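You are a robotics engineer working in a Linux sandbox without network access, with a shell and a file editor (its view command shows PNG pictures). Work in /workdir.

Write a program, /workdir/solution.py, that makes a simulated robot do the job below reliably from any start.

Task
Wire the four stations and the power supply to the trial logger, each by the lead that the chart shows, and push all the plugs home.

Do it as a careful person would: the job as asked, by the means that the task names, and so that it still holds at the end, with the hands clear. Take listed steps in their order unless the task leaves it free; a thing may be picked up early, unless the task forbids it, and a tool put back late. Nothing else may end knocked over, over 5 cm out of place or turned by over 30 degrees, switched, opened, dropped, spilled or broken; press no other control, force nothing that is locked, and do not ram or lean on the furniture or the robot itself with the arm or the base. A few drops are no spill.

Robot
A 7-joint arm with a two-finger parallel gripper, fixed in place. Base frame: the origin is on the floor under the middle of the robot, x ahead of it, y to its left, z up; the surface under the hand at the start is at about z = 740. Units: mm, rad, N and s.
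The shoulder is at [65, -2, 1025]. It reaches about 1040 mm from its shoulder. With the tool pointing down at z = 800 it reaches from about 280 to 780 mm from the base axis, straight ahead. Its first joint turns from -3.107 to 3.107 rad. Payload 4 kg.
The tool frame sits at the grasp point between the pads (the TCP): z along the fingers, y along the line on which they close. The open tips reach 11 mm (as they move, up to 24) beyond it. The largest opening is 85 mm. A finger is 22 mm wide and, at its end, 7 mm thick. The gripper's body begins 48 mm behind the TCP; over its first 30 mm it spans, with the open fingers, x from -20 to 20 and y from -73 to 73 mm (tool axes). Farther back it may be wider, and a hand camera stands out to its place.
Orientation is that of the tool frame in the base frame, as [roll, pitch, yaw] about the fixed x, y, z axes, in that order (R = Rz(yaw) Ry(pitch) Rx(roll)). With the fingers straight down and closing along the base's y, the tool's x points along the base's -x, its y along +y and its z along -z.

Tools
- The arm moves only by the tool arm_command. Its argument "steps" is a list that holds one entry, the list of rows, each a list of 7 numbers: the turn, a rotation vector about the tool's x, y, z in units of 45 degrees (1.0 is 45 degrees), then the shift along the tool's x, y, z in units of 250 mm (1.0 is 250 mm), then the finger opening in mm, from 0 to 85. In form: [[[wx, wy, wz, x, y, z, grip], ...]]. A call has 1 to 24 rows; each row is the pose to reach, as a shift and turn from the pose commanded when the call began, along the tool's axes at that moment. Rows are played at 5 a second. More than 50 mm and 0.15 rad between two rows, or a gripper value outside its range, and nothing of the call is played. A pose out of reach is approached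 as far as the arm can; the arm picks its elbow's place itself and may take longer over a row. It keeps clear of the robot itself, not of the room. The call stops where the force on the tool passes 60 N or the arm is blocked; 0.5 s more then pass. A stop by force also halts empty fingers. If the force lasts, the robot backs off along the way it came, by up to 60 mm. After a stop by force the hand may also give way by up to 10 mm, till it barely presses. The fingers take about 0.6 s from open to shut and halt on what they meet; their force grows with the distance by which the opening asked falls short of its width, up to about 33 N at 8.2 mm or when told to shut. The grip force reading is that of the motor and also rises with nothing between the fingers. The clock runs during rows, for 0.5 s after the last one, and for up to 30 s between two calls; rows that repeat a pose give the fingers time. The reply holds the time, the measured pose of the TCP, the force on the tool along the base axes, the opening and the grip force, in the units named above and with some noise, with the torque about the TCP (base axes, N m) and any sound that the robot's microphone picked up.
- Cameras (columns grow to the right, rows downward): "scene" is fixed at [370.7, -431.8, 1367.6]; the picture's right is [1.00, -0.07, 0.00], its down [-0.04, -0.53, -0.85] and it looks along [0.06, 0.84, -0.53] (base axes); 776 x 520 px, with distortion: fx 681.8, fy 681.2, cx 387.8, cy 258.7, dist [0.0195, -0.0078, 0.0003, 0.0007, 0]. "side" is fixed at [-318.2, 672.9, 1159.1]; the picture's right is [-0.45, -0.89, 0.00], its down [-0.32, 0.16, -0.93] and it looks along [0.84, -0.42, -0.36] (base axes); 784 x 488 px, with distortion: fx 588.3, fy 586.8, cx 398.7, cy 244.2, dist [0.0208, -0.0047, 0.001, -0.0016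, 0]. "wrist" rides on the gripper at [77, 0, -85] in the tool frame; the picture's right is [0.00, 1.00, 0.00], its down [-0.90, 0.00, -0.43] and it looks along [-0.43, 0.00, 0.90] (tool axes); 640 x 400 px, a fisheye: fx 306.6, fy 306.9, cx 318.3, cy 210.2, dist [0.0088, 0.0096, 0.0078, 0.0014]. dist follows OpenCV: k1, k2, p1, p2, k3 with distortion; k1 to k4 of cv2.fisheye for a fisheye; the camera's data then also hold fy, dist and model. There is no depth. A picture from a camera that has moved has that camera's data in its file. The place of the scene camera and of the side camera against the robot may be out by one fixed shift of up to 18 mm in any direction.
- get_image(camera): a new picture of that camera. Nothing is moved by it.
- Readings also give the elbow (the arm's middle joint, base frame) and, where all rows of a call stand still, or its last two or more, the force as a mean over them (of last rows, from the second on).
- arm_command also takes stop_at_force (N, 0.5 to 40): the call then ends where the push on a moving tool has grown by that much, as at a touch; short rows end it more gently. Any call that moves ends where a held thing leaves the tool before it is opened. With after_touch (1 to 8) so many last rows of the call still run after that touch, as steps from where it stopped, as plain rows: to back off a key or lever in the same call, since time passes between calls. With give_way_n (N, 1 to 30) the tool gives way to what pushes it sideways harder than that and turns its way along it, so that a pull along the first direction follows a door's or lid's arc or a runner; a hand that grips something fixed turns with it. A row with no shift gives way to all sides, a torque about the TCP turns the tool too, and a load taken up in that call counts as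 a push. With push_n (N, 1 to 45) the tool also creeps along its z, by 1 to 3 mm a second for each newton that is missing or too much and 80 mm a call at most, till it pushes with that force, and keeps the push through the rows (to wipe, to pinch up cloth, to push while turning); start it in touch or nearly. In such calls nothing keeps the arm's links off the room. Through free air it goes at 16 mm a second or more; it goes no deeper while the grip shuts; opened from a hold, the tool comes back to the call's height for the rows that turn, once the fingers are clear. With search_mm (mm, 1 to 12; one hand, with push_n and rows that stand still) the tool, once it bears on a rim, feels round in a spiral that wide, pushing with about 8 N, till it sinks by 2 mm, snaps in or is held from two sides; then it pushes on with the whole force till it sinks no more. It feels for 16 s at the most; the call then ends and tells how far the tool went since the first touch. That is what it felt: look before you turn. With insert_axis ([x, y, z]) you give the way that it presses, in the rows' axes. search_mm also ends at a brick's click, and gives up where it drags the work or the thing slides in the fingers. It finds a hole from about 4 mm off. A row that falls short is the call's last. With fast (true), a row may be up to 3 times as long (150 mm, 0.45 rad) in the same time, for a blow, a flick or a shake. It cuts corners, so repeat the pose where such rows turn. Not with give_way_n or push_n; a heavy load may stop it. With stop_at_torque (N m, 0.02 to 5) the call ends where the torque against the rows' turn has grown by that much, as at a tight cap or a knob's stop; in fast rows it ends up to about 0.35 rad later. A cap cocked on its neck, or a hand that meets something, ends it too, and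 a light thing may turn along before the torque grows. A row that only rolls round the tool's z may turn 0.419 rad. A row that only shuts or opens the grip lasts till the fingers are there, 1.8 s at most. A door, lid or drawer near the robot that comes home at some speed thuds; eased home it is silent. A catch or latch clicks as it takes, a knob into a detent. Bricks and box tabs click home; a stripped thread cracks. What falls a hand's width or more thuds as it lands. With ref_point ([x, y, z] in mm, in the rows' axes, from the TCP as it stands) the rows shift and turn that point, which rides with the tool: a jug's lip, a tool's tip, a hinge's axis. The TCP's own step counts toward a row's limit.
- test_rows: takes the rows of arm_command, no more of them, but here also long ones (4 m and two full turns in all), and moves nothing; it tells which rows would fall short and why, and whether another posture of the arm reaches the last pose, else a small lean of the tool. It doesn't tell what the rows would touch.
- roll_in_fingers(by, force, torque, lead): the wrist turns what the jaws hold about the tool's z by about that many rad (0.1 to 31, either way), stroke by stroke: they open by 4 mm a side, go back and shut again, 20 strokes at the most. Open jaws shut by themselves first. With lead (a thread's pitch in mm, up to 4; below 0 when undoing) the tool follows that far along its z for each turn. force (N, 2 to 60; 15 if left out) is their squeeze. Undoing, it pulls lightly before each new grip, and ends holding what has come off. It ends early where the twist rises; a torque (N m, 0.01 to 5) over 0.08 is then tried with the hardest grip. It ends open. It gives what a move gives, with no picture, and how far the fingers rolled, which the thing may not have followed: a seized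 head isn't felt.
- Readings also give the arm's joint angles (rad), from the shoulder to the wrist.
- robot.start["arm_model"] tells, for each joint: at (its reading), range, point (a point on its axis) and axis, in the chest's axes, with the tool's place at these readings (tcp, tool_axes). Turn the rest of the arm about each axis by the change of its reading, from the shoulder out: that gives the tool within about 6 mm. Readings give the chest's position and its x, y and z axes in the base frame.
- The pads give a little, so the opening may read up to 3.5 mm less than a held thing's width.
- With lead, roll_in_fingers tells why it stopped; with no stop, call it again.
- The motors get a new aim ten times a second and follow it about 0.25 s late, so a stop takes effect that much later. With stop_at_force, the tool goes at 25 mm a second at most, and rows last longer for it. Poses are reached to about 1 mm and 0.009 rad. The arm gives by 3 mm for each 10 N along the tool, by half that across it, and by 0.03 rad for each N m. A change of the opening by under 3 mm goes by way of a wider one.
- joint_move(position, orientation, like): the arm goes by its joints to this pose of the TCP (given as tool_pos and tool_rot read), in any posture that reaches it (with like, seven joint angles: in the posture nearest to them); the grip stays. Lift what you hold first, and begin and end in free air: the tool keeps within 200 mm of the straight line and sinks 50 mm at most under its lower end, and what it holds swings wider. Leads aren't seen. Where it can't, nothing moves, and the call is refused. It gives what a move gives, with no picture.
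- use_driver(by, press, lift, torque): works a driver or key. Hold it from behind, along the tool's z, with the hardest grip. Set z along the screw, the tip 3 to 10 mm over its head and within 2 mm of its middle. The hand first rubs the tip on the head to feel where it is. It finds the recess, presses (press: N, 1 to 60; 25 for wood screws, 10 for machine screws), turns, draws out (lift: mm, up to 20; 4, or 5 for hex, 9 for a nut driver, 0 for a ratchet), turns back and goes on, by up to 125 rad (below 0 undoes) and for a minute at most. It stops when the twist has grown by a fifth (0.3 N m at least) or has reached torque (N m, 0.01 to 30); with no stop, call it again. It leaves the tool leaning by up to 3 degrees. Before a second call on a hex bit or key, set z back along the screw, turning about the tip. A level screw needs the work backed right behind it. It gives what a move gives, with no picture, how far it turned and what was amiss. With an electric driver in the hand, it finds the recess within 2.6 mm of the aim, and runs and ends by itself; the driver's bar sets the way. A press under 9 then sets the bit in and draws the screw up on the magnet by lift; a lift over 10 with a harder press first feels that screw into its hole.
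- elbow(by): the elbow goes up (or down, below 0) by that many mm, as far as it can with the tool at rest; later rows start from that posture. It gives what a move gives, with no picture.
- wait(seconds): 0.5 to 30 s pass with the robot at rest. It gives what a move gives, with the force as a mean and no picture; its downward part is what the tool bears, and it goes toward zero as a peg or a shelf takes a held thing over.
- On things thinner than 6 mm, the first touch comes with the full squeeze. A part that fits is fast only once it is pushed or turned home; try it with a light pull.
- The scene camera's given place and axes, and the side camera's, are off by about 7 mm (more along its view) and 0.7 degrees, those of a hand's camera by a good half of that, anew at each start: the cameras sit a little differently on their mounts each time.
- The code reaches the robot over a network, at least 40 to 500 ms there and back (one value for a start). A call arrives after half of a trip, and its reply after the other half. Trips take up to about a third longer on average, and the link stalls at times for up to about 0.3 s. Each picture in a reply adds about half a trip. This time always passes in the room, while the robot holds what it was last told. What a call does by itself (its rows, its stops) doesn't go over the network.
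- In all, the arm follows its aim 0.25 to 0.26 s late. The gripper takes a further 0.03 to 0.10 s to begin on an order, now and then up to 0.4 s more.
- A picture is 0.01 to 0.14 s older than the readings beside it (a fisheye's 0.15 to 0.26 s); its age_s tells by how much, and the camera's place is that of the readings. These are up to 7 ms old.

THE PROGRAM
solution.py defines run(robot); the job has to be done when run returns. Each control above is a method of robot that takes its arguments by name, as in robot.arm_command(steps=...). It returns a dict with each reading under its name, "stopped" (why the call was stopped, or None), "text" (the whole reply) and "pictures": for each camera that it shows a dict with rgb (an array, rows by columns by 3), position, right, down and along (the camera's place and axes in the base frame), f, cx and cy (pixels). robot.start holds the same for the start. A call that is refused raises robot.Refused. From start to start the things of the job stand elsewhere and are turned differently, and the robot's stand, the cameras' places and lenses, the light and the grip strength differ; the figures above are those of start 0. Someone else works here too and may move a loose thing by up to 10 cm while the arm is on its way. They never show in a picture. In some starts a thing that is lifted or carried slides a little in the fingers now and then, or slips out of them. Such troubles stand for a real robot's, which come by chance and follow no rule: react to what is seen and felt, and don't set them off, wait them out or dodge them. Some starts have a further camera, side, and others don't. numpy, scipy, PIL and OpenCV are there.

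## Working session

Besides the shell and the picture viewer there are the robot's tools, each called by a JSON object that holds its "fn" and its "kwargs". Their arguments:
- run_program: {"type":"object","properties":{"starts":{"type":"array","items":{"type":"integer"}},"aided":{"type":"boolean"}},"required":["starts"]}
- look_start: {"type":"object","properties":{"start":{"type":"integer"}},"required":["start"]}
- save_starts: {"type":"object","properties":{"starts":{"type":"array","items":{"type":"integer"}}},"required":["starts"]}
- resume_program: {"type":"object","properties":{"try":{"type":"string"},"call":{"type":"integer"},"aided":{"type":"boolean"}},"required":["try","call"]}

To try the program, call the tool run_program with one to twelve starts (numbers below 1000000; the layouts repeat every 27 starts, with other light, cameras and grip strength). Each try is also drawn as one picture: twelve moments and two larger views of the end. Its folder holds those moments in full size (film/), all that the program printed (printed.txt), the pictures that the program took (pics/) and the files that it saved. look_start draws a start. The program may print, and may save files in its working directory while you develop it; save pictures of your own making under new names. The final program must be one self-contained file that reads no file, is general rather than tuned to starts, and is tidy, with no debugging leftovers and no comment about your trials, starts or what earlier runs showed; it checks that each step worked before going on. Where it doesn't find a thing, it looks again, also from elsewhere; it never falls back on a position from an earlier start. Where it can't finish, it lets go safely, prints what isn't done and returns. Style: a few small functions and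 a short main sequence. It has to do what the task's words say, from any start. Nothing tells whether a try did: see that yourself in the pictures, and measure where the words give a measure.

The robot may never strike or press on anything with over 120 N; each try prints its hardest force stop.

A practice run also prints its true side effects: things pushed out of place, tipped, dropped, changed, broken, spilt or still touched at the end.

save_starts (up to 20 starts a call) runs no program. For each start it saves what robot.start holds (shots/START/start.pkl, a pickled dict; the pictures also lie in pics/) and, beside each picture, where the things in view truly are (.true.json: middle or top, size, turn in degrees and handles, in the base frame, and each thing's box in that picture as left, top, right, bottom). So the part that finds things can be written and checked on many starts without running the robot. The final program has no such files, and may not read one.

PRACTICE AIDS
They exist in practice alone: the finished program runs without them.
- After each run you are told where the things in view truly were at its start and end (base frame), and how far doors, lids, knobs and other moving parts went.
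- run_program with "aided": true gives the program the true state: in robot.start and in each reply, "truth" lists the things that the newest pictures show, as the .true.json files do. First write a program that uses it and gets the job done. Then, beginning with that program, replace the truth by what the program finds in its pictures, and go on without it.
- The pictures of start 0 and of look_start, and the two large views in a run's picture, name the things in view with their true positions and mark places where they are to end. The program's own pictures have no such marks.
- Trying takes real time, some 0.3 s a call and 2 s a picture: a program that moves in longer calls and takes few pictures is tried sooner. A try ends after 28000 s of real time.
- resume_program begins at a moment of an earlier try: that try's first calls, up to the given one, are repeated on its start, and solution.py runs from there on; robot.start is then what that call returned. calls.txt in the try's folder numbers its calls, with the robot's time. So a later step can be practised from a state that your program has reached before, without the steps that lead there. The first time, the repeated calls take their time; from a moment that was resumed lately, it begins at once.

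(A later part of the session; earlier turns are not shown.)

```bash
cd /workdir; python3 sm.py runs/017_start264 595 730; cat t9.py
```

```text
move<go<travel<look t600 p[-22.9 108.3 231.4] a[-0.2 0. 0. ] F[-0.1 -0.6 -0.4] gap 85.3 
SHOT 51 look<find_loose
LOOSE y(-70,111,24,0.85) -> yellow CH 2
move<go<travel<look t607 p[-78.5 132.1 206.5] a[-111.2 -0.1 -0.1] F[0.1 0.5 0.3] gap 85.3 
move<go<travel<look t611 p[-134.2 155.5 185.5] a[144.8 -0. 0.2] F[-0.4 0.1 1. ] gap 85.3 
SHOT 52 look<inspect<inspect
INSPECT yellow [-70.4 110.7 7. ] 25 0.86 cable 36 err 
move<go<travel<look t618 p[-119.9 154.6 184.6] a[-68.6 0.1 0.4] F[-0.1 -0.1 -0.4] gap 85.3 
move<go<travel<look t623 p[-107.6 154.2 183.4] a[70. 0.1 -0.1] F[-0. 0.3 0.5] gap 85.3 
SHOT 53 look<bring_out
GRIP [-35.6 126.6 26.6] [204.6 15. 0. ] [-31.9 0. 28.9] False 1.2 10
move<go<travel<pick t631 p[-2.7 -100.4 269.7] a[89.6 15.1 0.3] F[0.7 0. -0.6] gap 85.3 
move<go<travel<pick t636 p[-18.9 17. 187.4] a[-36.2 14.9 0.3] F[-0.3 -0.8 -0.5] gap 17.6 
move<go<travel<pick t640 p[-34. 126. 104.3] a[-155.5 15.1 -0. ] F[-0.2 0.9 -0.4] gap 17.6 
move<pick<bring_out t643 p[-35.9 126.3 43.8] a[-155.4 15.1 0.1] F[0.1 0.4 -0.7] gap 17.6 
move<settle<pick t644 p[-36. 126.5 42.6] a[-155.4 15.1 0.1] F[-0.5 -0.1 -0.9] gap 17.6 
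move<pick<bring_out t645 p[-35.5 127. 26.5] a[-155.4 14.6 -0. ] F[-1.3 -1.1 2.3] gap 17.4 
set_grip<pick<bring_out t647 p[-35.5 127.5 26.9] a[-155.3 14.6 -0.4] F[-0.4 -0. 2.6] gap 6.1 
move<go<carry<put_down t648 p[-35.8 126.4 108.7] a[-155.3 14.6 -0.5] F[0.1 0.4 -0.2] gap 6.1 
move<go<carry<put_down t651 p[-124.9 -85.8 105.5] a[-155.4 15.1 0.1] F[0.4 0.6 0.5] gap 6.1 
move<put_down<bring_out t655 p[-124.4 -84.9 27.8] a[-155.3 15.1 0.1] F[-0.3 -0.6 0.2] gap 6.1 
set_grip<let_go<put_down<bring_out t657 p[-124.4 -84.9 28.1] a[-155.3 15.1 0.1] F[-0.1 -0.1 -0. ] gap 12.5 
move<let_go<put_down<bring_out t658 p[-124.8 -83.9 104.9] a[-155.3 15.1 0.1] F[0.4 -0.4 -0.6] gap 12.5 
PRINT yellow plug brought into the open
move<go<travel<look t662 p[-148. -76.4 169.7] a[-29. 7.3 -0.1] F[-0.1 0.1 0. ] gap 85.2 
move<go<travel<look t666 p[-170.4 -69. 229.6] a[90. 0. -0.1] F[-0.9 -0.2 0.2] gap 85.2 
SHOT 54 look<find_loose
move<go<travel<look t671 p[169.4 -67. 231. ] a[90.2 -0. 0. ] F[0.1 -0.4 0. ] gap 85.2 
SHOT 55 look<find_loose
LOOSE y(-117,-107,-11,0.80) -> yellow CH 2
move<go<travel<look t677 p[-114.9 -29.5 183.4] a[90. 0. -0.1] F[-0.8 -0.1 0.4] gap 85.2 
SHOT 56 look<inspect<inspect
INSPECT yellow [-113.5 -108.7 7. ] -11 0.71 cable 36 err 
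GRIP [-127.5 -105.9 30.6] [-11.3 15. 0. ] [-7.7 0. 26.5] False 1.2 14
move<go<travel<pick t683 p[-128.4 -107.1 105.9] a[-11.5 15.1 -0. ] F[0.1 0.1 0.3] gap 21.5 
move<pick t686 p[-127.5 -105.2 46.9] a[-11.4 15.1 -0. ] F[0.3 0.4 -0.6] gap 21.5 
move<pick t688 p[-127.8 -105.5 33.9] a[-10.9 15.1 -0. ] F[-0.1 0.5 1.8] gap 21.5 STOP 5: force; the commanded pos
set_grip<pick t690 p[-128.5 -106.4 34.5] a[-10.9 15.2 0.1] F[0.2 0.1 2.3] gap 13.9 
move<go<carry t691 p[-128. -105.5 88.9] a[-10.9 15.1 0.1] F[-0.3 0.3 -0.3] gap 13.9 
move<go<carry t694 p[-40.3 -76.1 89.1] a[89.8 15.3 -0.2] F[-0.4 -0.6 -0.1] gap 13.9 
move t696 p[-40.3 -75.2 67.2] a[90.1 14.9 0. ] F[0.6 -0.2 1.3] gap 13.9 
move<push_home t698 p[-39.7 -60.1 68.2] a[90.1 14.8 0.1] F[-1.6 -0.1 0.5] gap 13.9 STOP 7: force; the commanded pos
push_home t702 p[-39.4 -44.2 70. ] a[89.4 13.1 0.5] F[0.6 -5.3 1.1] gap 13.9 [10.1, 10.7, 1.5] STOP 3: it sank and bears again, or is held from two si
move<push_home t703 p[-38.7 -45.6 65.6] a[90.2 19.4 -0.1] F[-0.1 -1.8 0.2] gap 13.9 
move<push_home t706 p[-39. -34.4 66.1] a[90.2 19.3 0.2] F[-0.1 -0.9 2. ] gap 13.9 STOP 9: force; the commanded pos
move<push_home t707 p[-39. -32.7 66. ] a[89.8 19. -0.1] F[0.5 -20.9 7.6] gap 13.9 snap 
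set_grip<let_go t714 p[-39.2 -32.7 65.4] a[89.9 19. -0.1] F[-0.1 -0.9 0.1] gap 20.8 
move<let_go t715 p[-40.9 -26.1 101.5] a[89.8 19.7 0.1] F[-1.4 -5.1 -5.9] gap 20.8 
PRINT yellow plug is home in CH 2
move<go<travel<look t716 p[-39.8 -22.8 108.8] a[89.6 20.2 -0. ] F[0.1 -1.3 -1.5] gap 84.6 
move<go<travel<look t720 p[10.4 -35.4 110.9] a[-2.8 3.3 6. ] F[-10.2 -4.5 -6.6] gap 84.5 STOP 15: the arm was blocked; the commanded pose is now the m
PRINT NOT DONE: the hand was stopped on its way
set_grip<let_go t721 p[10.3 -35.7 111.7] a[-3.1 3.4 5.8] F[-9.8 -5.6 -6.3] gap 84.5 
move<let_go t722 p[7.7 -38. 129.4] a[-2.5 2.9 6.4] F[-13.8 -7.3 -11.2] gap 83.2 

# crop of raw pictures: t9.py RUN:shot ...
from dev import *
ims=[]
for a in sys.argv[1:]:
    r,k=a.split(':'); s=load(glob.glob(f'runs/{r.split("_")[0]}_start{r.split("_")[1]}')[0]+f'/s{int(k):03d}.pkl')
    im=np.ascontiguousarray(s.rgb[::-1,::-1]); cv2.putText(im,a,(5,18),0,.55,(255,0,255),2); ims.append(im)
while len(ims)%3 and len(ims)>3: ims.append(ims[0]*0)
cv2.imwrite('view/a.png',np.vstack([np.hstack(ims[i:i+3]) for i in range(0,len(ims),3)])[...,::-1])
```

View /workdir/runs/017_start264/film.png

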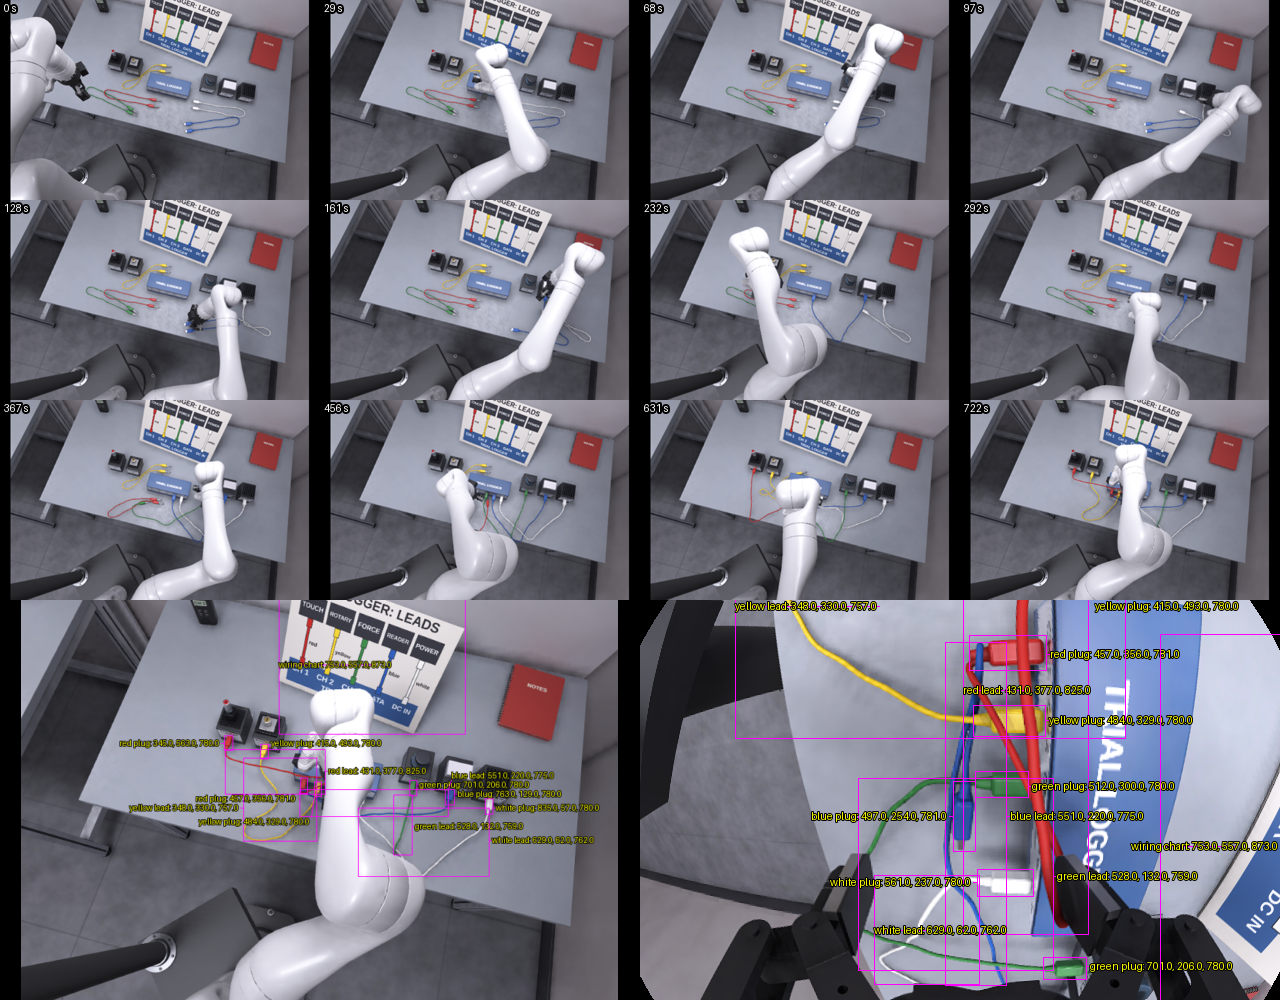

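```bash
cd /workdir; python3 t9.py 017_264:37 017_264:40 017_264:41 017_264:42 017_264:44 017_264:45 017_264:46 017_264:54 017_264:56; python3 sm.py runs/017_start264 360 520 | grep -v 'go<travel'
```

```text
push_home t365 p[192.5 35. 67.2] a[90.4 4. 13.9] F[0.5 -6.9 0.6] gap 14.2 [4.1, 6.0, 0.4] STOP 3: it sank and bears again, or is held from two sides; 
move<push_home t367 p[194.5 41.5 66.2] a[90.1 6.1 10.9] F[1.3 -2.4 0. ] gap 14.2 snap STOP 7: force; the commanded pos
set_grip<let_go t369 p[192.4 41.9 67.2] a[90.3 7.3 10.6] F[0. -0.2 0.1] gap 21.4 
move<let_go t370 p[193.2 42.4 106.7] a[90.1 7.5 10.7] F[-0.2 -0.4 0.3] gap 21.4 
PRINT green plug is home in FORCE
SHOT 34 look<find_loose
SHOT 35 look<find_loose
LOOSE r(-60,-42,9,0.63) r(-45,-55,5,0.60) y(-160,72,79,0.45) g(-113,-77,26,0.78) -> green CH 3
SHOT 36 look<inspect<inspect
INSPECT green [-114.1 -77.5 7. ] 25 0.85 cable 6 err 
GRIP [-120.1 -83.2 28.6] [24.7 15. -7. ] [-1.9 -0. 23. ] False 1.1 14
move<pick t397 p[-121.4 -84.3 45.4] a[24.7 14.7 -6.8] F[0.2 0.1 0.4] gap 20.3 
move<settle<pick t398 p[-119.9 -82.5 45.1] a[24.7 15.2 -6.8] F[-0. 0.3 1. ] gap 20.3 
move<settle<pick t398 p[-120.4 -83.1 44.3] a[24.6 14.8 -7.3] F[-1. -0.1 0.3] gap 20.3 
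move<pick t400 p[-119.4 -82.3 28.4] a[24.7 15.2 -6.7] F[0.4 0.7 0.1] gap 20.3 
set_grip<pick t401 p[-119.4 -82.2 28.4] a[24.7 15.3 -6.8] F[0.4 -0.3 2.2] gap 14.4 
move<go<carry t402 p[-119.6 -82.8 82.8] a[24.8 14.8 -7. ] F[0.1 1.1 0.2] gap 14.4 
move<go<carry t405 p[1.5 -66.1 82.1] a[89.8 15.2 0.2] F[-0.7 -0.6 0. ] gap 13.6 
move t406 p[-1.2 -66.7 61.1] a[90.2 15.1 0.3] F[0.1 -0.2 0.2] gap 13.6 
move<settle t407 p[-0. -66.1 62.7] a[90.2 15. -0.3] F[-0.5 -0.2 -0.5] gap 13.6 
move<settle t408 p[0.1 -67.4 62.4] a[89.8 14.5 -0.1] F[-0.3 -0.3 -0.1] gap 13.6 
move<push_home t410 p[0.5 -47.3 61.4] a[90. 15.2 0.1] F[1.8 -0.2 -0.1] gap 13.6 
move<push_home t413 p[0.6 -34.7 59.7] a[90. 14.8 0.1] F[1.6 2.8 -4.3] gap 13.6 STOP 10: force; the commanded po
move<push_home t415 p[0.8 -23.4 59.5] a[89.9 14.2 0. ] F[-0.2 -23. 3. ] gap 13.6 snap 
set_grip<let_go t417 p[0.6 -23.1 59. ] a[90. 14.2 0.1] F[0.1 -0.2 -0.1] gap 21.1 
move<let_go t418 p[0.2 -12.5 106.5] a[90. 15.3 -0.1] F[0.2 0.2 -1.1] gap 21.1 
PRINT green plug is home in CH 3
SHOT 37 look<find_loose
SHOT 38 look<find_loose
SHOT 39 look<find_loose
LOOSE r(-47,-43,74,0.85) r(15,-48,102,0.64) y(-57,164,6,0.90) y(-54,128,5,0.87) -> red TOUCH
SHOT 40 look<inspect<inspect
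INSPECT red [-48.5 -43.5 7. ] 76 0.9 cable 36 err 
GRIP [-52.9 -50.4 28.6] [76.5 15. 7. ] [-1.9 0. 23. ] False 0.2 14
move<pick t450 p[-52.8 -50.9 43.3] a[76.8 14.9 6.8] F[-0.2 0.6 -0.5] gap 21.4 
move<settle<pick t451 p[-52.5 -50.7 44.4] a[76.1 15.1 7.2] F[0.7 0.3 0.4] gap 21.4 
move<pick t453 p[-54.1 -49.1 28.4] a[76.8 14.9 6.8] F[0.3 0.8 1.4] gap 21.4 
set_grip<pick t454 p[-54.2 -49.4 28.3] a[76.8 14.8 6.8] F[0.1 -0.1 0.2] gap 14.3 
move<go<carry t456 p[-54.4 -51.5 115.6] a[76.8 14.9 6.8] F[0.1 0.4 -0.9] gap 14.3 
move<go<carry t458 p[-306.5 1. 112.6] a[90. 15.1 0.3] F[-0.7 -0. 0.7] gap 14.3 
move t460 p[-303.4 -1. 60.5] a[90. 14.9 -0.3] F[-0.3 0.7 -0.6] gap 14.3 
move<settle t461 p[-305.4 -0.7 60.6] a[90. 15. 0.2] F[0.9 -0.4 0.3] gap 14.3 
move<settle t462 p[-305.4 -0.8 62. ] a[89.9 15. 0.2] F[-0.2 -0.5 -1. ] gap 14.3 
move<push_home t464 p[-305.4 16.1 60.6] a[90. 14.8 -0.3] F[0.4 -0.2 -1.1] gap 14.3 STOP 7: force; the commanded pos
push_home t477 p[-305.2 37.7 60.9] a[89.8 12.8 0.9] F[1.2 -6.6 -0.8] gap 14.3 [3.4, 3.8, 1.1] STOP 3: it sank and bears again, or is held from two sid
move<push_home t479 p[-304.8 44.6 60. ] a[90. 14.3 0.3] F[-0.1 -1.4 -1.9] gap 14.3 snap STOP 6: force; the commanded pos
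set_grip<let_go t480 p[-305.1 45.7 60.4] a[90. 14.8 0.2] F[0.2 -0.3 -0. ] gap 20.7 
move<let_go t482 p[-305.8 45.2 105.1] a[90. 14.8 0.2] F[0. -0.3 0.1] gap 20.7 
PRINT red plug is home in TOUCH
SHOT 41 look<find_loose
SHOT 42 look<find_loose
SHOT 43 look<find_loose
LOOSE r(83,-83,33,0.81) y(-56,164,5,0.90) y(-54,128,5,0.87) -> red CH 1
SHOT 44 look<inspect<inspect
INSPECT red [77.4 -83.1 7. ] 31 0.79 cable 36 err 
GRIP [68.7 -88.2 27. ] [30.6 22. 0. ] [-1.9 -0. 22.3] False 0.9 14
move<pick t512 p[69. -87.3 44.1] a[30.7 22.2 -0.1] F[-0.2 0.1 0.8] gap 21.2 
move<settle<pick t513 p[69.3 -88. 43.2] a[30.8 21.6 0.2] F[-0.2 0.2 0.3] gap 21.2 
move<pick t514 p[68.8 -88.3 27.1] a[30.3 22.1 -0.1] F[1.2 -0.1 0.8] gap 21.2 
set_grip<pick t516 p[68.8 -88.4 27.3] a[30.2 22.1 -0.1] F[0.6 -0.1 0.6] gap 14.1 
move<go<carry t517 p[69.4 -90.1 82.5] a[30.2 22.1 -0.1] F[-0.7 0.8 -0.3] gap 14.1 
move<go<carry t519 p[-81.2 -70.1 82.7] a[90. 21.9 -0.3] F[2. 0.6 0.2] gap 14.1 pop 
```

View /workdir/view/a.png

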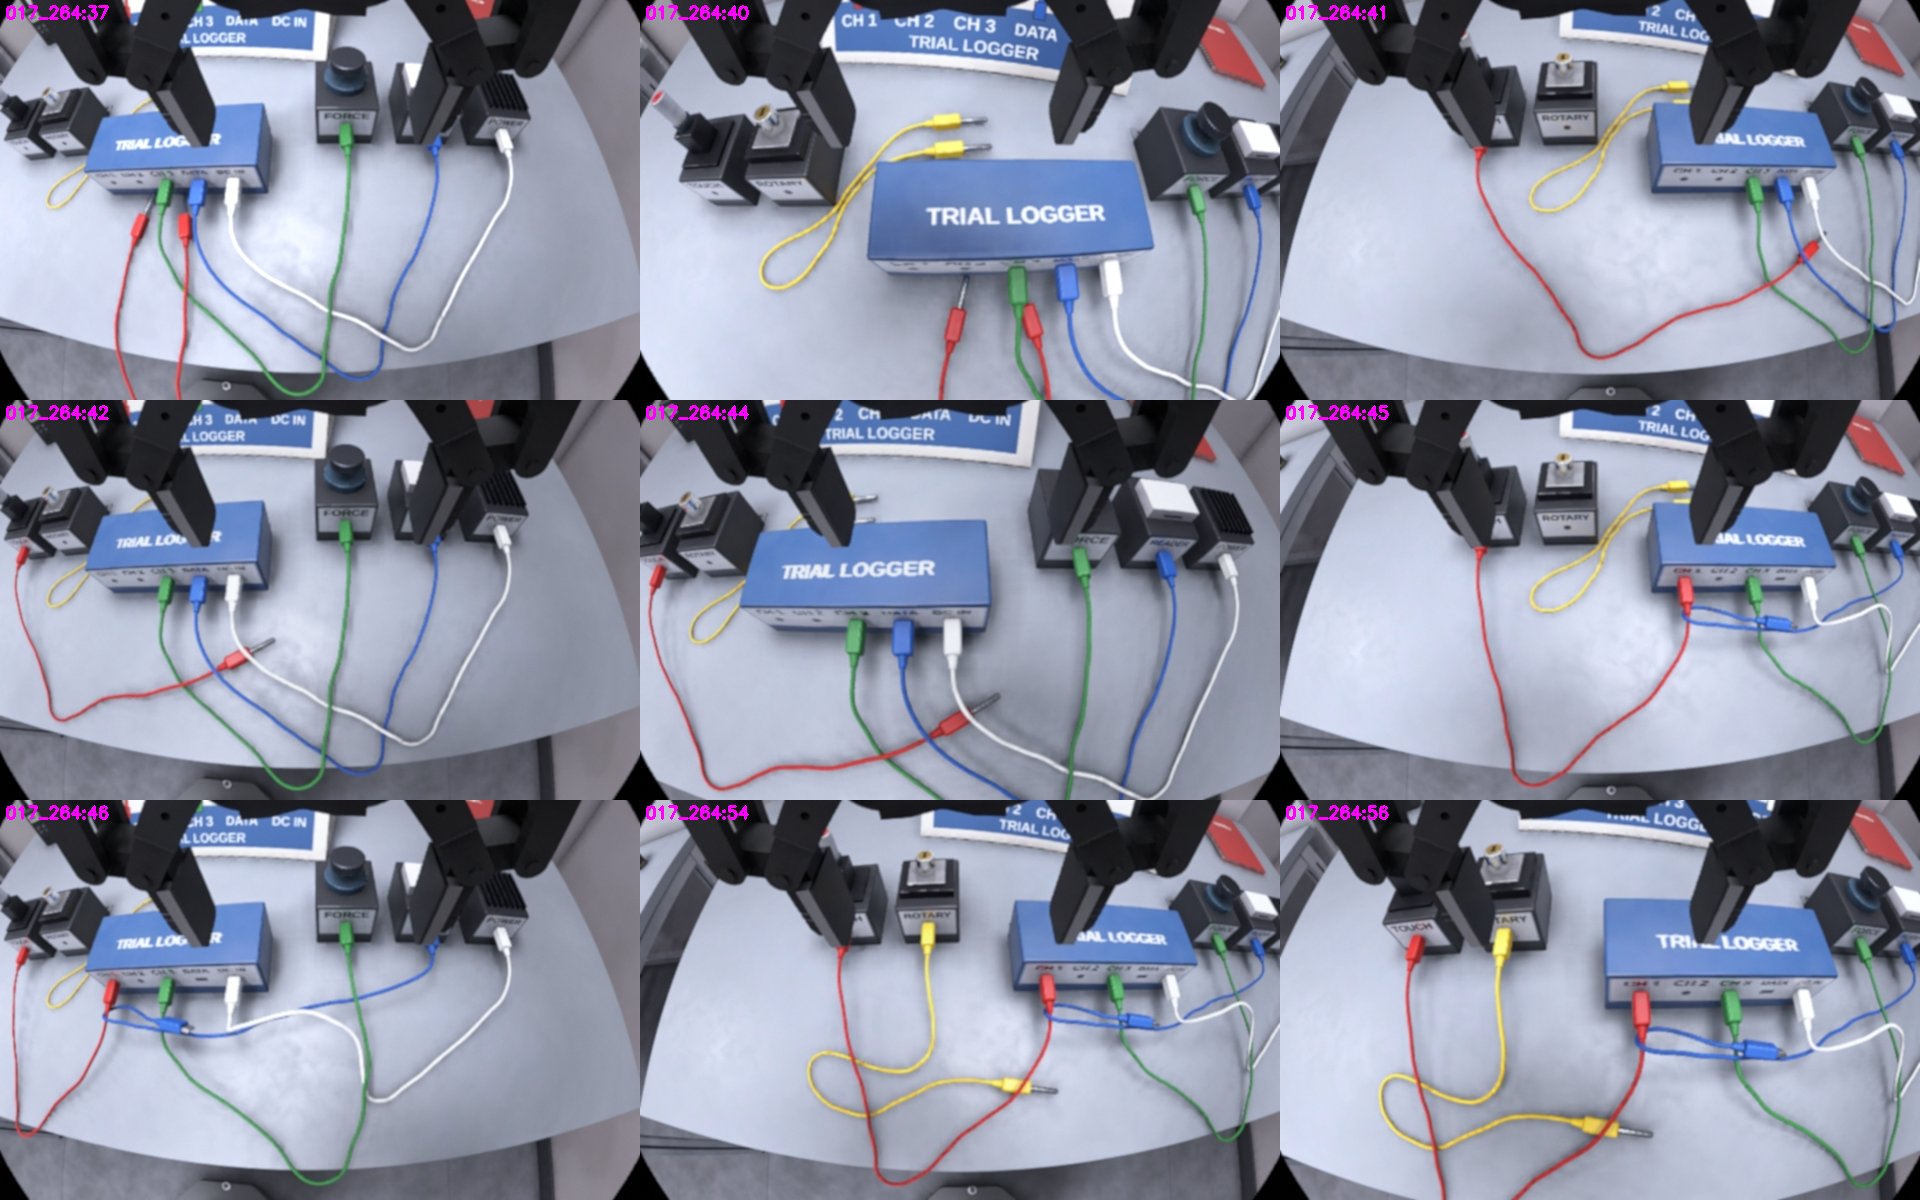

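```bash
cd /workdir; grep -c ' pop' runs/01[4-7]*/log.txt | grep -v ':0'; grep -h ' pop' runs/01[4-7]*/log.txt | cut -c1-120; grep -E 'SHOT|LOOSE|PRINT' runs/017_start262/log.txt | sed -n 12,200p | tr '\n' ';' | sed 's/look<find_loose//g; s/look<inspect<inspect/I/g; s/SHOT //g' | cut -c1-3500; python3 t9.py 017_262:13 017_262:14 017_262:15 017_262:16 017_262:17 017_262:18 017_262:19 017_262:21 017_262:24
```

```text
runs/015_start200/log.txt:1
runs/017_start264/log.txt:1
move<go<carry<transfer t202 p[ 40.5 -56.7  96. ] a[90.1 14.8  0.1] F[-1.   0.4 -0.9] gap 17.0 q[-0.2  0.7 -0.8  2.  -2.3
move<go<carry<transfer t519 p[-81.2 -70.1  82.7] a[90.  21.9 -0.3] F[2.  0.6 0.2] gap 14.1 q[ 0.2  0.7 -0.8  2.1  1.4  0
12 <wire_all;LOOSE r(-140,-37,-0,0.90) r(-141,-74,-1,0.90) y(-26,-64,20,0.88) y(-36,-30,21,0.87) g(-147,-155,7,0.90) g(-151,-119,7,0.90) b(127,-123,-164,0.91) b(119,-157,-169,0.89) w(121,-67,146,0.85) w(143,-36,146,0.84) -> white POWER;13 I<wire_next;PRINT white plug is home in POWER;14 <wire_all;15 <wire_all;LOOSE r(-140,-38,-0,0.90) r(-142,-74,-1,0.90) y(-36,-30,21,0.88) y(-26,-64,20,0.88) g(-147,-155,7,0.91) g(-151,-119,7,0.90) b(126,-123,-164,0.92) b(121,-157,-172,0.89) w(121,-67,145,0.84) -> blue DATA;16 I<wire_next;PRINT blue plug is home in DATA;17 <wire_all;18 <wire_all;LOOSE r(-141,-74,-1,0.90) r(-139,-37,-0,0.89) y(-36,-30,21,0.88) y(-26,-64,20,0.87) g(-147,-155,7,0.91) g(-151,-119,7,0.90) b(75,-117,-125,0.92) w(78,-34,132,0.89) -> blue READER;19 I<wire_next;PRINT blue plug is home in READER;20 <wire_all;21 <wire_all;LOOSE r(-140,-37,-0,0.91) r(-141,-73,-0,0.90) y(-25,-64,20,0.87) y(-36,-30,21,0.87) g(-147,-155,7,0.91) g(-151,-119,7,0.90) -> green FORCE;22 I<wire_next;PRINT green plug is home in FORCE;23 <wire_all;24 <wire_all;LOOSE r(-142,-71,3,0.90) r(-140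,-38,-1,0.89) y(-36,-30,21,0.88) y(-26,-64,20,0.87) g(-95,-110,151,0.87) -> red TOUCH;25 I<wire_next;PRINT red plug is home in TOUCH;26 <wire_all;27 <wire_all;LOOSE r(-140,-37,-1,0.90) y(-35,-30,21,0.87) y(-23,-64,20,0.87) g(-94,-110,151,0.86) -> yellow ROTARY;28 I<wire_next;PRINT yellow plug is home in ROTARY;29 <wire_all;30 <wire_all;LOOSE r(-164,-38,15,0.90) y(-171,-14,19,0.91) g(-95,-110,151,0.87) -> green CH 3;31 I<wire_next;PRINT green plug is home in CH 3;32 <wire_all;33 <wire_all;34 <wire_all;35 <wire_all;36 <wire_all;37 <wire_all;38 <wire_all;LOOSE r(-164,-38,15,0.90) y(-171,-14,19,0.90) -> red CH 1;39 I<wire_next;PRINT red plug is home in CH 1;40 <wire_all;41 <wire_all;42 <wire_all;43 <wire_all;44 <wire_all;45 <wire_all;46 <wire_all;LOOSE y(-171,-14,19,0.90) -> yellow CH 2;47 I<wire_next;PRINT yellow plug is home in CH 2;48 <wire_all;49 <wire_all;50 <wire_all;51 <wire_all;52 <wire_all;53 <wire_all;54 <wire_all;55 look<check_sockets<wire_all;56 look<check_sockets<wire_all;57 look<check_sockets<wire_all;58 look<check_sockets<wire_all;59 look<check_sockets<wire_all;60 look<check_sockets<wire_all;61 look<check_sockets<wire_all;62 <wire_all;63 <wire_all;64 <wire_all;65 <wire_all;66 <wire_all;67 <wire_all;68 <wire_all;69 look<check_sockets<wire_all;70 look<check_sockets<wire_all;71 look<check_sockets<wire_all;72 look<check_sockets<wire_all;73 look<check_sockets<wire_all;74 look<check_sockets<wire_all;75 look<check_sockets<wire_all;76 <wire_all;77 <wire_all;78 <wire_all;79 <wire_all;80 <wire_all;81 <wire_all;82 <wire_all;83 look<check_sockets<wire_all;84 look<check_sockets<wire_all;85 look<check_sockets<wire_all;86 look<check_sockets<wire_all;87 look<check_sockets<wire_all;88 look<check_sockets<wire_all;89 look<check_sockets<wire_all;90 <wire_all;91 <wire_all;92 <wire_all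;93 <wire_all;94 <wire_all;95 <wire_all;96 <wire_all;97 look<check_sockets<wire_all;98 look<check_sockets<wire_all;99 look<check_sockets<wire_all;100 look<check_sockets<wire_all;101 look<check_sockets<wire_all;102 look<check_sockets<wire_all;103 look<check_sockets<wire_all;PRINT NOT DONE: not wired or not home: DC IN;
```

View /workdir/view/a.png

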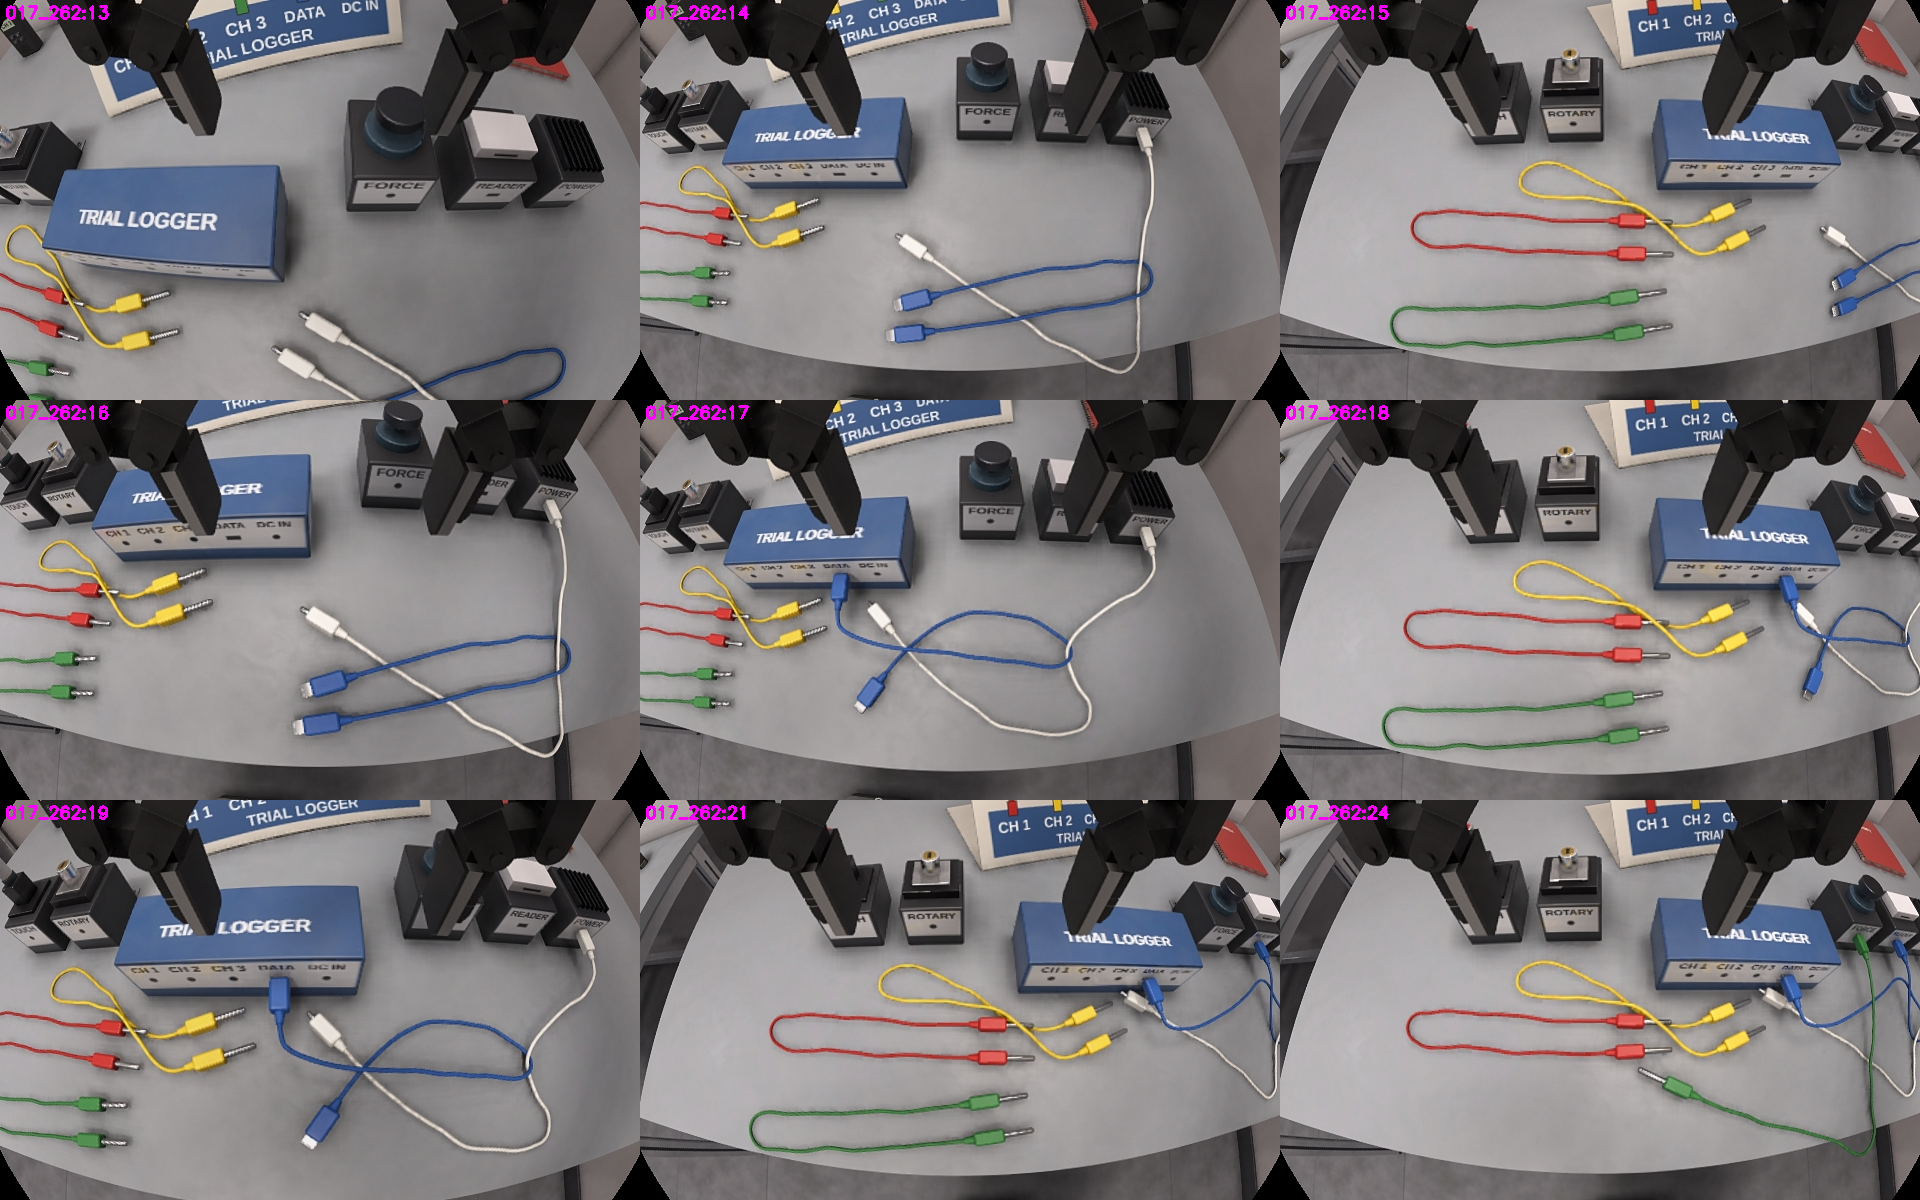

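```bash
cd /workdir; python3 sm.py runs/015_start200; cat res.py hdr.py ed.py mk.sh; cat t11.py; cat dev.py; python3 t9.py 015_200:19 015_200:20 015_200:21 015_200:22 015_200:23 015_200:24
```

```text
== 015_start200 wP[15,-7] bR[15,-7] wl bl[15,-7] gF[15,-7] 
   281s rT #29(-35,-49,114,0.69) G2,0 L43 => fingers did not get down beside the lead 
   312s rl #34(96,-202,160,0.5) => will try again: there is no room to take hold of the red lead 
   331s rl #39(96,-202,160,0.47) => will try again: there is no room to take hold of the red lead 
   351s gl #43(-0,-44,107,0.91) G2,0 L43 => green brought into the open gl[8,0] 
   428s rT #50(-60,-72,125,0.8) G2,0 L43 => red brought into the open yl[15,-7] yR[8,0] rT[8,0] 
   574s rl #63(-133,10,149,0.8) G15,-13 => red brought into the open 
   612s rl #67(-137,-39,170,0.85) G15,7 => red did not go into CH 1 
   674s rl #70(-107,-74,93,0.8) G15,0 => red did not go into CH 1 
   723s rl #73(-121,-65,104,0.77) G15,0 => red brought into the open rl[15,7] OUT POWER inf #78 OUT FORCE -5.77065 #80 
    => the in POWER does not look home wP[15,-13] 
    => All tens are home. 920s
# make a resume header: res.py RUN time -> prints call number, writes hdr.py
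import sys,re,pickle,glob,numpy as np
R,T=sys.argv[1],float(sys.argv[2])
b=pickle.load(open(sorted(glob.glob(R+'/b0*.pkl'))[0],'rb')); s=pickle.load(open(R+'/s012.pkl','rb'))
L=open(R+'/log.txt').read().split('\n'); t=0; filled=[]
for l in L:
    m=re.search(r' t(\d+) p\[',l)
    if m: t=int(m[1])
    m=re.search(r'is home in (.*)',l)
    if m and t<=T: filled.append(m[1])
S=pickle.load(open('/workdir/shots/0/start.pkl','rb'))
st=[np.array([x,67,40.]) for x in (-305,-205,200,300,400)]
for f in glob.glob(R+'/b0*.pkl'):
    for n,c,p in pickle.load(open(f,'rb'))['filled']:
        if n in ('TOUCH','ROTARY','FORCE','READER','POWER'): st[('TOUCH','ROTARY','FORCE','READER','POWER').index(n)]=np.array(p)
open('hdr.py','w').write(f'''
def resumed(robot):
    robot.start.setdefault("arm_model", {{"point": {np.array(S["arm_model"]["point"]).tolist()}}})
    arm = Arm(robot); arm.origin, arm.frame, arm.mount = np.array({b['origin'].tolist()}), np.array({b['frame'].tolist()}), np.array({s['mount'].tolist()})
    bench = Bench(list(np.outer(np.arange(-2, 3) * 40, X) + 40 * Z), list(np.array({np.array(st).tolist()})), {b['edge']})
    bench.filled = {{s for s in bench.sockets if s.name in {filled}}}; bench.map_heights()
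    return arm, bench
''')
C=[l for l in open(R+'/calls.txt')]
print(filled); print(''.join(l[:90].rstrip()+'\n' for l in C if (m:=re.search(r'(\d+\.?\d*) s',l)) and abs(float(m[1])-T)<3))

def resumed(robot):
    robot.start.setdefault("arm_model", {"point": [[60.0, 0.0, -128.4], [65.0, -2.0, 0.0], [78.0, 13.3, 209.5], [79.3, 33.4, 419.0], [150.6, 227.5, 392.0], [189.7, 325.0, 378.2], [189.5, 325.0, 210.8]]})
    arm = Arm(robot); arm.origin, arm.frame, arm.mount = np.array([516.5262982912573, 303.22541650602227, 739.280484236146]), np.array([[0.7078780892451115, 0.706334630870305, 0.0], [-0.706334630870305, 0.7078780892451115, 0.0], [0.0, 0.0, 1.0]]), np.array([1.610406249596188, -2.270344872874989, -1.3562939816337007, -0.20493808354934778, 0.16410200129197955, -0.10989604648419994])
    bench = Bench(list(np.outer(np.arange(-2, 3) * 40, X) + 40 * Z), list(np.array([[-305.0, 67.0, 40.0], [-205.0, 67.0, 40.0], [200.0, 67.0, 40.0], [300.0, 67.0, 40.0], [400.0700714108182, 66.55495484502939, 39.999999999999986]])), -194)
    bench.filled = {s for s in bench.sockets if s.name in ['POWER', 'DC IN', 'DATA']}; bench.map_heights()
    return arm, bench
COLOUR="blue"
def sub(f,a,b):
    f='/workdir/src/'+[n for n in __import__('os').listdir('/workdir/src') if n.startswith(f)][0]
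    s=open(f).read(); assert s.count(a)==1,(f,a,s.count(a)); open(f,'w').write(s.replace(a,b))
def func(f,name,new):
    import re,os
    f='/workdir/src/'+[n for n in os.listdir('/workdir/src') if n.startswith(f)][0]
    s=open(f).read(); m=re.search(r'^def '+name+r'\(.*?(?=\n\n\n|\Z)',s,re.S|re.M); assert m,name
    open(f,'w').write(s[:m.start()]+new.strip('\n')+s[m.end():] if new else s[:m.start()]+s[m.end()+3:])
#!/bin/bash
cd /workdir; (for f in "$@"; do cat $f; done) > solution.py; python3 -m py_compile solution.py && wc -l solution.py
from dev import *
ims=[]
for a in sys.argv[1:]:
    arm,b,p=state(a); c=trace(b.cables[p.colour],p); t=time.time()
    im=sum(b.cables[k][...,None]*COL[k] for k in COL).clip(0,255)*0.6+np.where(b.heights>20,90,b.heights*5)[...,None]
    im=cv2.resize(im.clip(0,255).astype(np.uint8),None,fx=2,fy=2,interpolation=cv2.INTER_NEAREST)
    B=body_grips(b,p); t1=time.time()-t; G=list(itertools.islice(moving_grips(arm,b,p),1))
    px=lambda q:tuple(map(int,(q[:2]-MAP_CORNER)*2))
    for q in c: cv2.circle(im,px(q),1,(255,0,255),-1)
    def draw(g,col):
        for sg in (1,-1):
            o=g.width+PLAY; P=g.pos+corners((-11,sg*o/2,TIP),(11,sg*(o/2+7),TIP))[[0,2,6,4]]@hand_axes(g.angles).T
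            cv2.polylines(im,[np.int32([px(q) for q in P])],True,col,1)
    txt=''
    if B: draw(B[0],(255,160,0)); txt+=f' body {B[0].angles} {B[0].offset} {B[0].cost:.1f}'
    if G:
        g,f=G[0]; draw(g,(0,255,255)); txt+=f' pinch {g.angles} L{g.offset[0]:.0f} w{g.width} {g.cost:.1f}'; pose=plan_put_down(arm,b,p,g,f)
        if pose: cv2.line(im,px(pose[0]),px(pose[0]+hand_axes(pose[1])@g.offset),(255,255,255),2); cv2.circle(im,px(pose[0]),5,(0,255,255),1)
    x,y=np.int32((p.pos[:2]-MAP_CORNER)*2); x=np.clip(x-320,0,1680); y=np.clip(y-300,60,760)
    im=np.ascontiguousarray(im[y:y+440,x:x+640][::-1]); cv2.putText(im,a,(5,18),0,.55,(255,0,255),2); ims.append(im)
    print(a,'trace',len(c),txt,f'{t1:.1f}s {time.time()-t:.1f}s')
while len(ims)%3 and len(ims)>3: ims.append(ims[0]*0)
cv2.imwrite('view/a.png',np.vstack([np.hstack(ims[i:i+3]) for i in range(0,len(ims),3)])[...,::-1])
import pickle,json,glob,os,sys
exec(''.join(open(f).read() for f in sorted(glob.glob('/workdir/src/*.py'))))
np.set_printoptions(precision=1,suppress=True,linewidth=200)
def load(f):
    d=pickle.load(open(f,'rb')); d['data']['rgb']=cv2.imdecode(d['data']['png'],1)
    s=Shot(d['data'],d['origin'],d['frame']).remount(d['mount']); s.d=d; return s
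def truth_plugs(things,origin,frame):
    out=[]
    things=things['things'] if isinstance(things,dict) else things
    for t in things or []:
        if t['name'].endswith(' plug'):
            h=t['yaw']+90; c=np.array(t['centre'])-(t['size'][2]/2-25)*turned(h)[:,0]
            out.append((t['name'][:-5],(c-origin)@frame,wrap(h-np.degrees(np.arctan2(frame[1,0],frame[0,0])))))
    return out
LG=pickle.load(open('/workdir/lg.pkl','rb'))
def layout(i):
    o=np.r_[LG[i%27][0],740]; fr=turned(-45); P={}
    for f in glob.glob(f'/workdir/shots/{i}/pics/*.true.json'):
        for c,p,h in truth_plugs(json.load(open(f)),o,fr): P[c,tuple(p.round())]=(c,p,h)
    return o,fr,sorted(P.values(),key=lambda p:(p[0],p[1][1]))
ST=[np.array([x,67,40.]) for x in (-305,-205,200,300,400)]
COL=dict(red=(255,0,0),yellow=(255,255,0),green=(0,255,0),blue=(60,90,255),white=(255,255,255))
def paint(v,plugs=()):
    rgb,_=v.shot.flatten(np.r_[MAP_CORNER,v.z],X,Y,MAP_SIZE)
    m=sum(v.masks[c][...,None]*COL[c] for c in COL).clip(0,255).astype(np.uint8).copy()
    for p in plugs:
        a=p.pos[:2]-MAP_CORNER; cv2.line(m,tuple(map(int,a)),tuple(map(int,a+40*turned(p.heading)[:2,0])),(255,0,255),1)
    return rgb.astype(np.uint8)[::-1],m[::-1]

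def bench0(): return Bench(list(np.outer(np.arange(-2,3)*40,X)+40*Z),ST,-195)
def fake_arm(o,fr,flipped=True):
    class R: start=pickle.load(open('/workdir/shots/0/start.pkl','rb'))
    a=Arm(R); a.origin,a.frame=o,fr; a.reading=dict(a.reading); a.reading['joint angles']=[0,0,0,0,0,-1 if flipped else 1,0]; return a
def state(a):
    r,k=a.split(':'); R=f'/workdir/runs/{r.split("_")[0]}_start{r.split("_")[1]}'
    d=pickle.load(open(f'{R}/b{int(k):03d}.pkl','rb')); b=bench0(); b.edge=d['edge']
    b.filled={s for s in b.sockets if s.name in [f[0] for f in d['filled']]}
    b.loose=[Plug(*p) for p in d['loose']]; p=b.loose[0]
    b.cables={c:np.float32(cv2.imdecode(v,0))/255 for c,v in d['cables'].items()}
    b.map_heights(without=p)
    return fake_arm(d['origin'],d['frame'],d['flipped']),b,p
```

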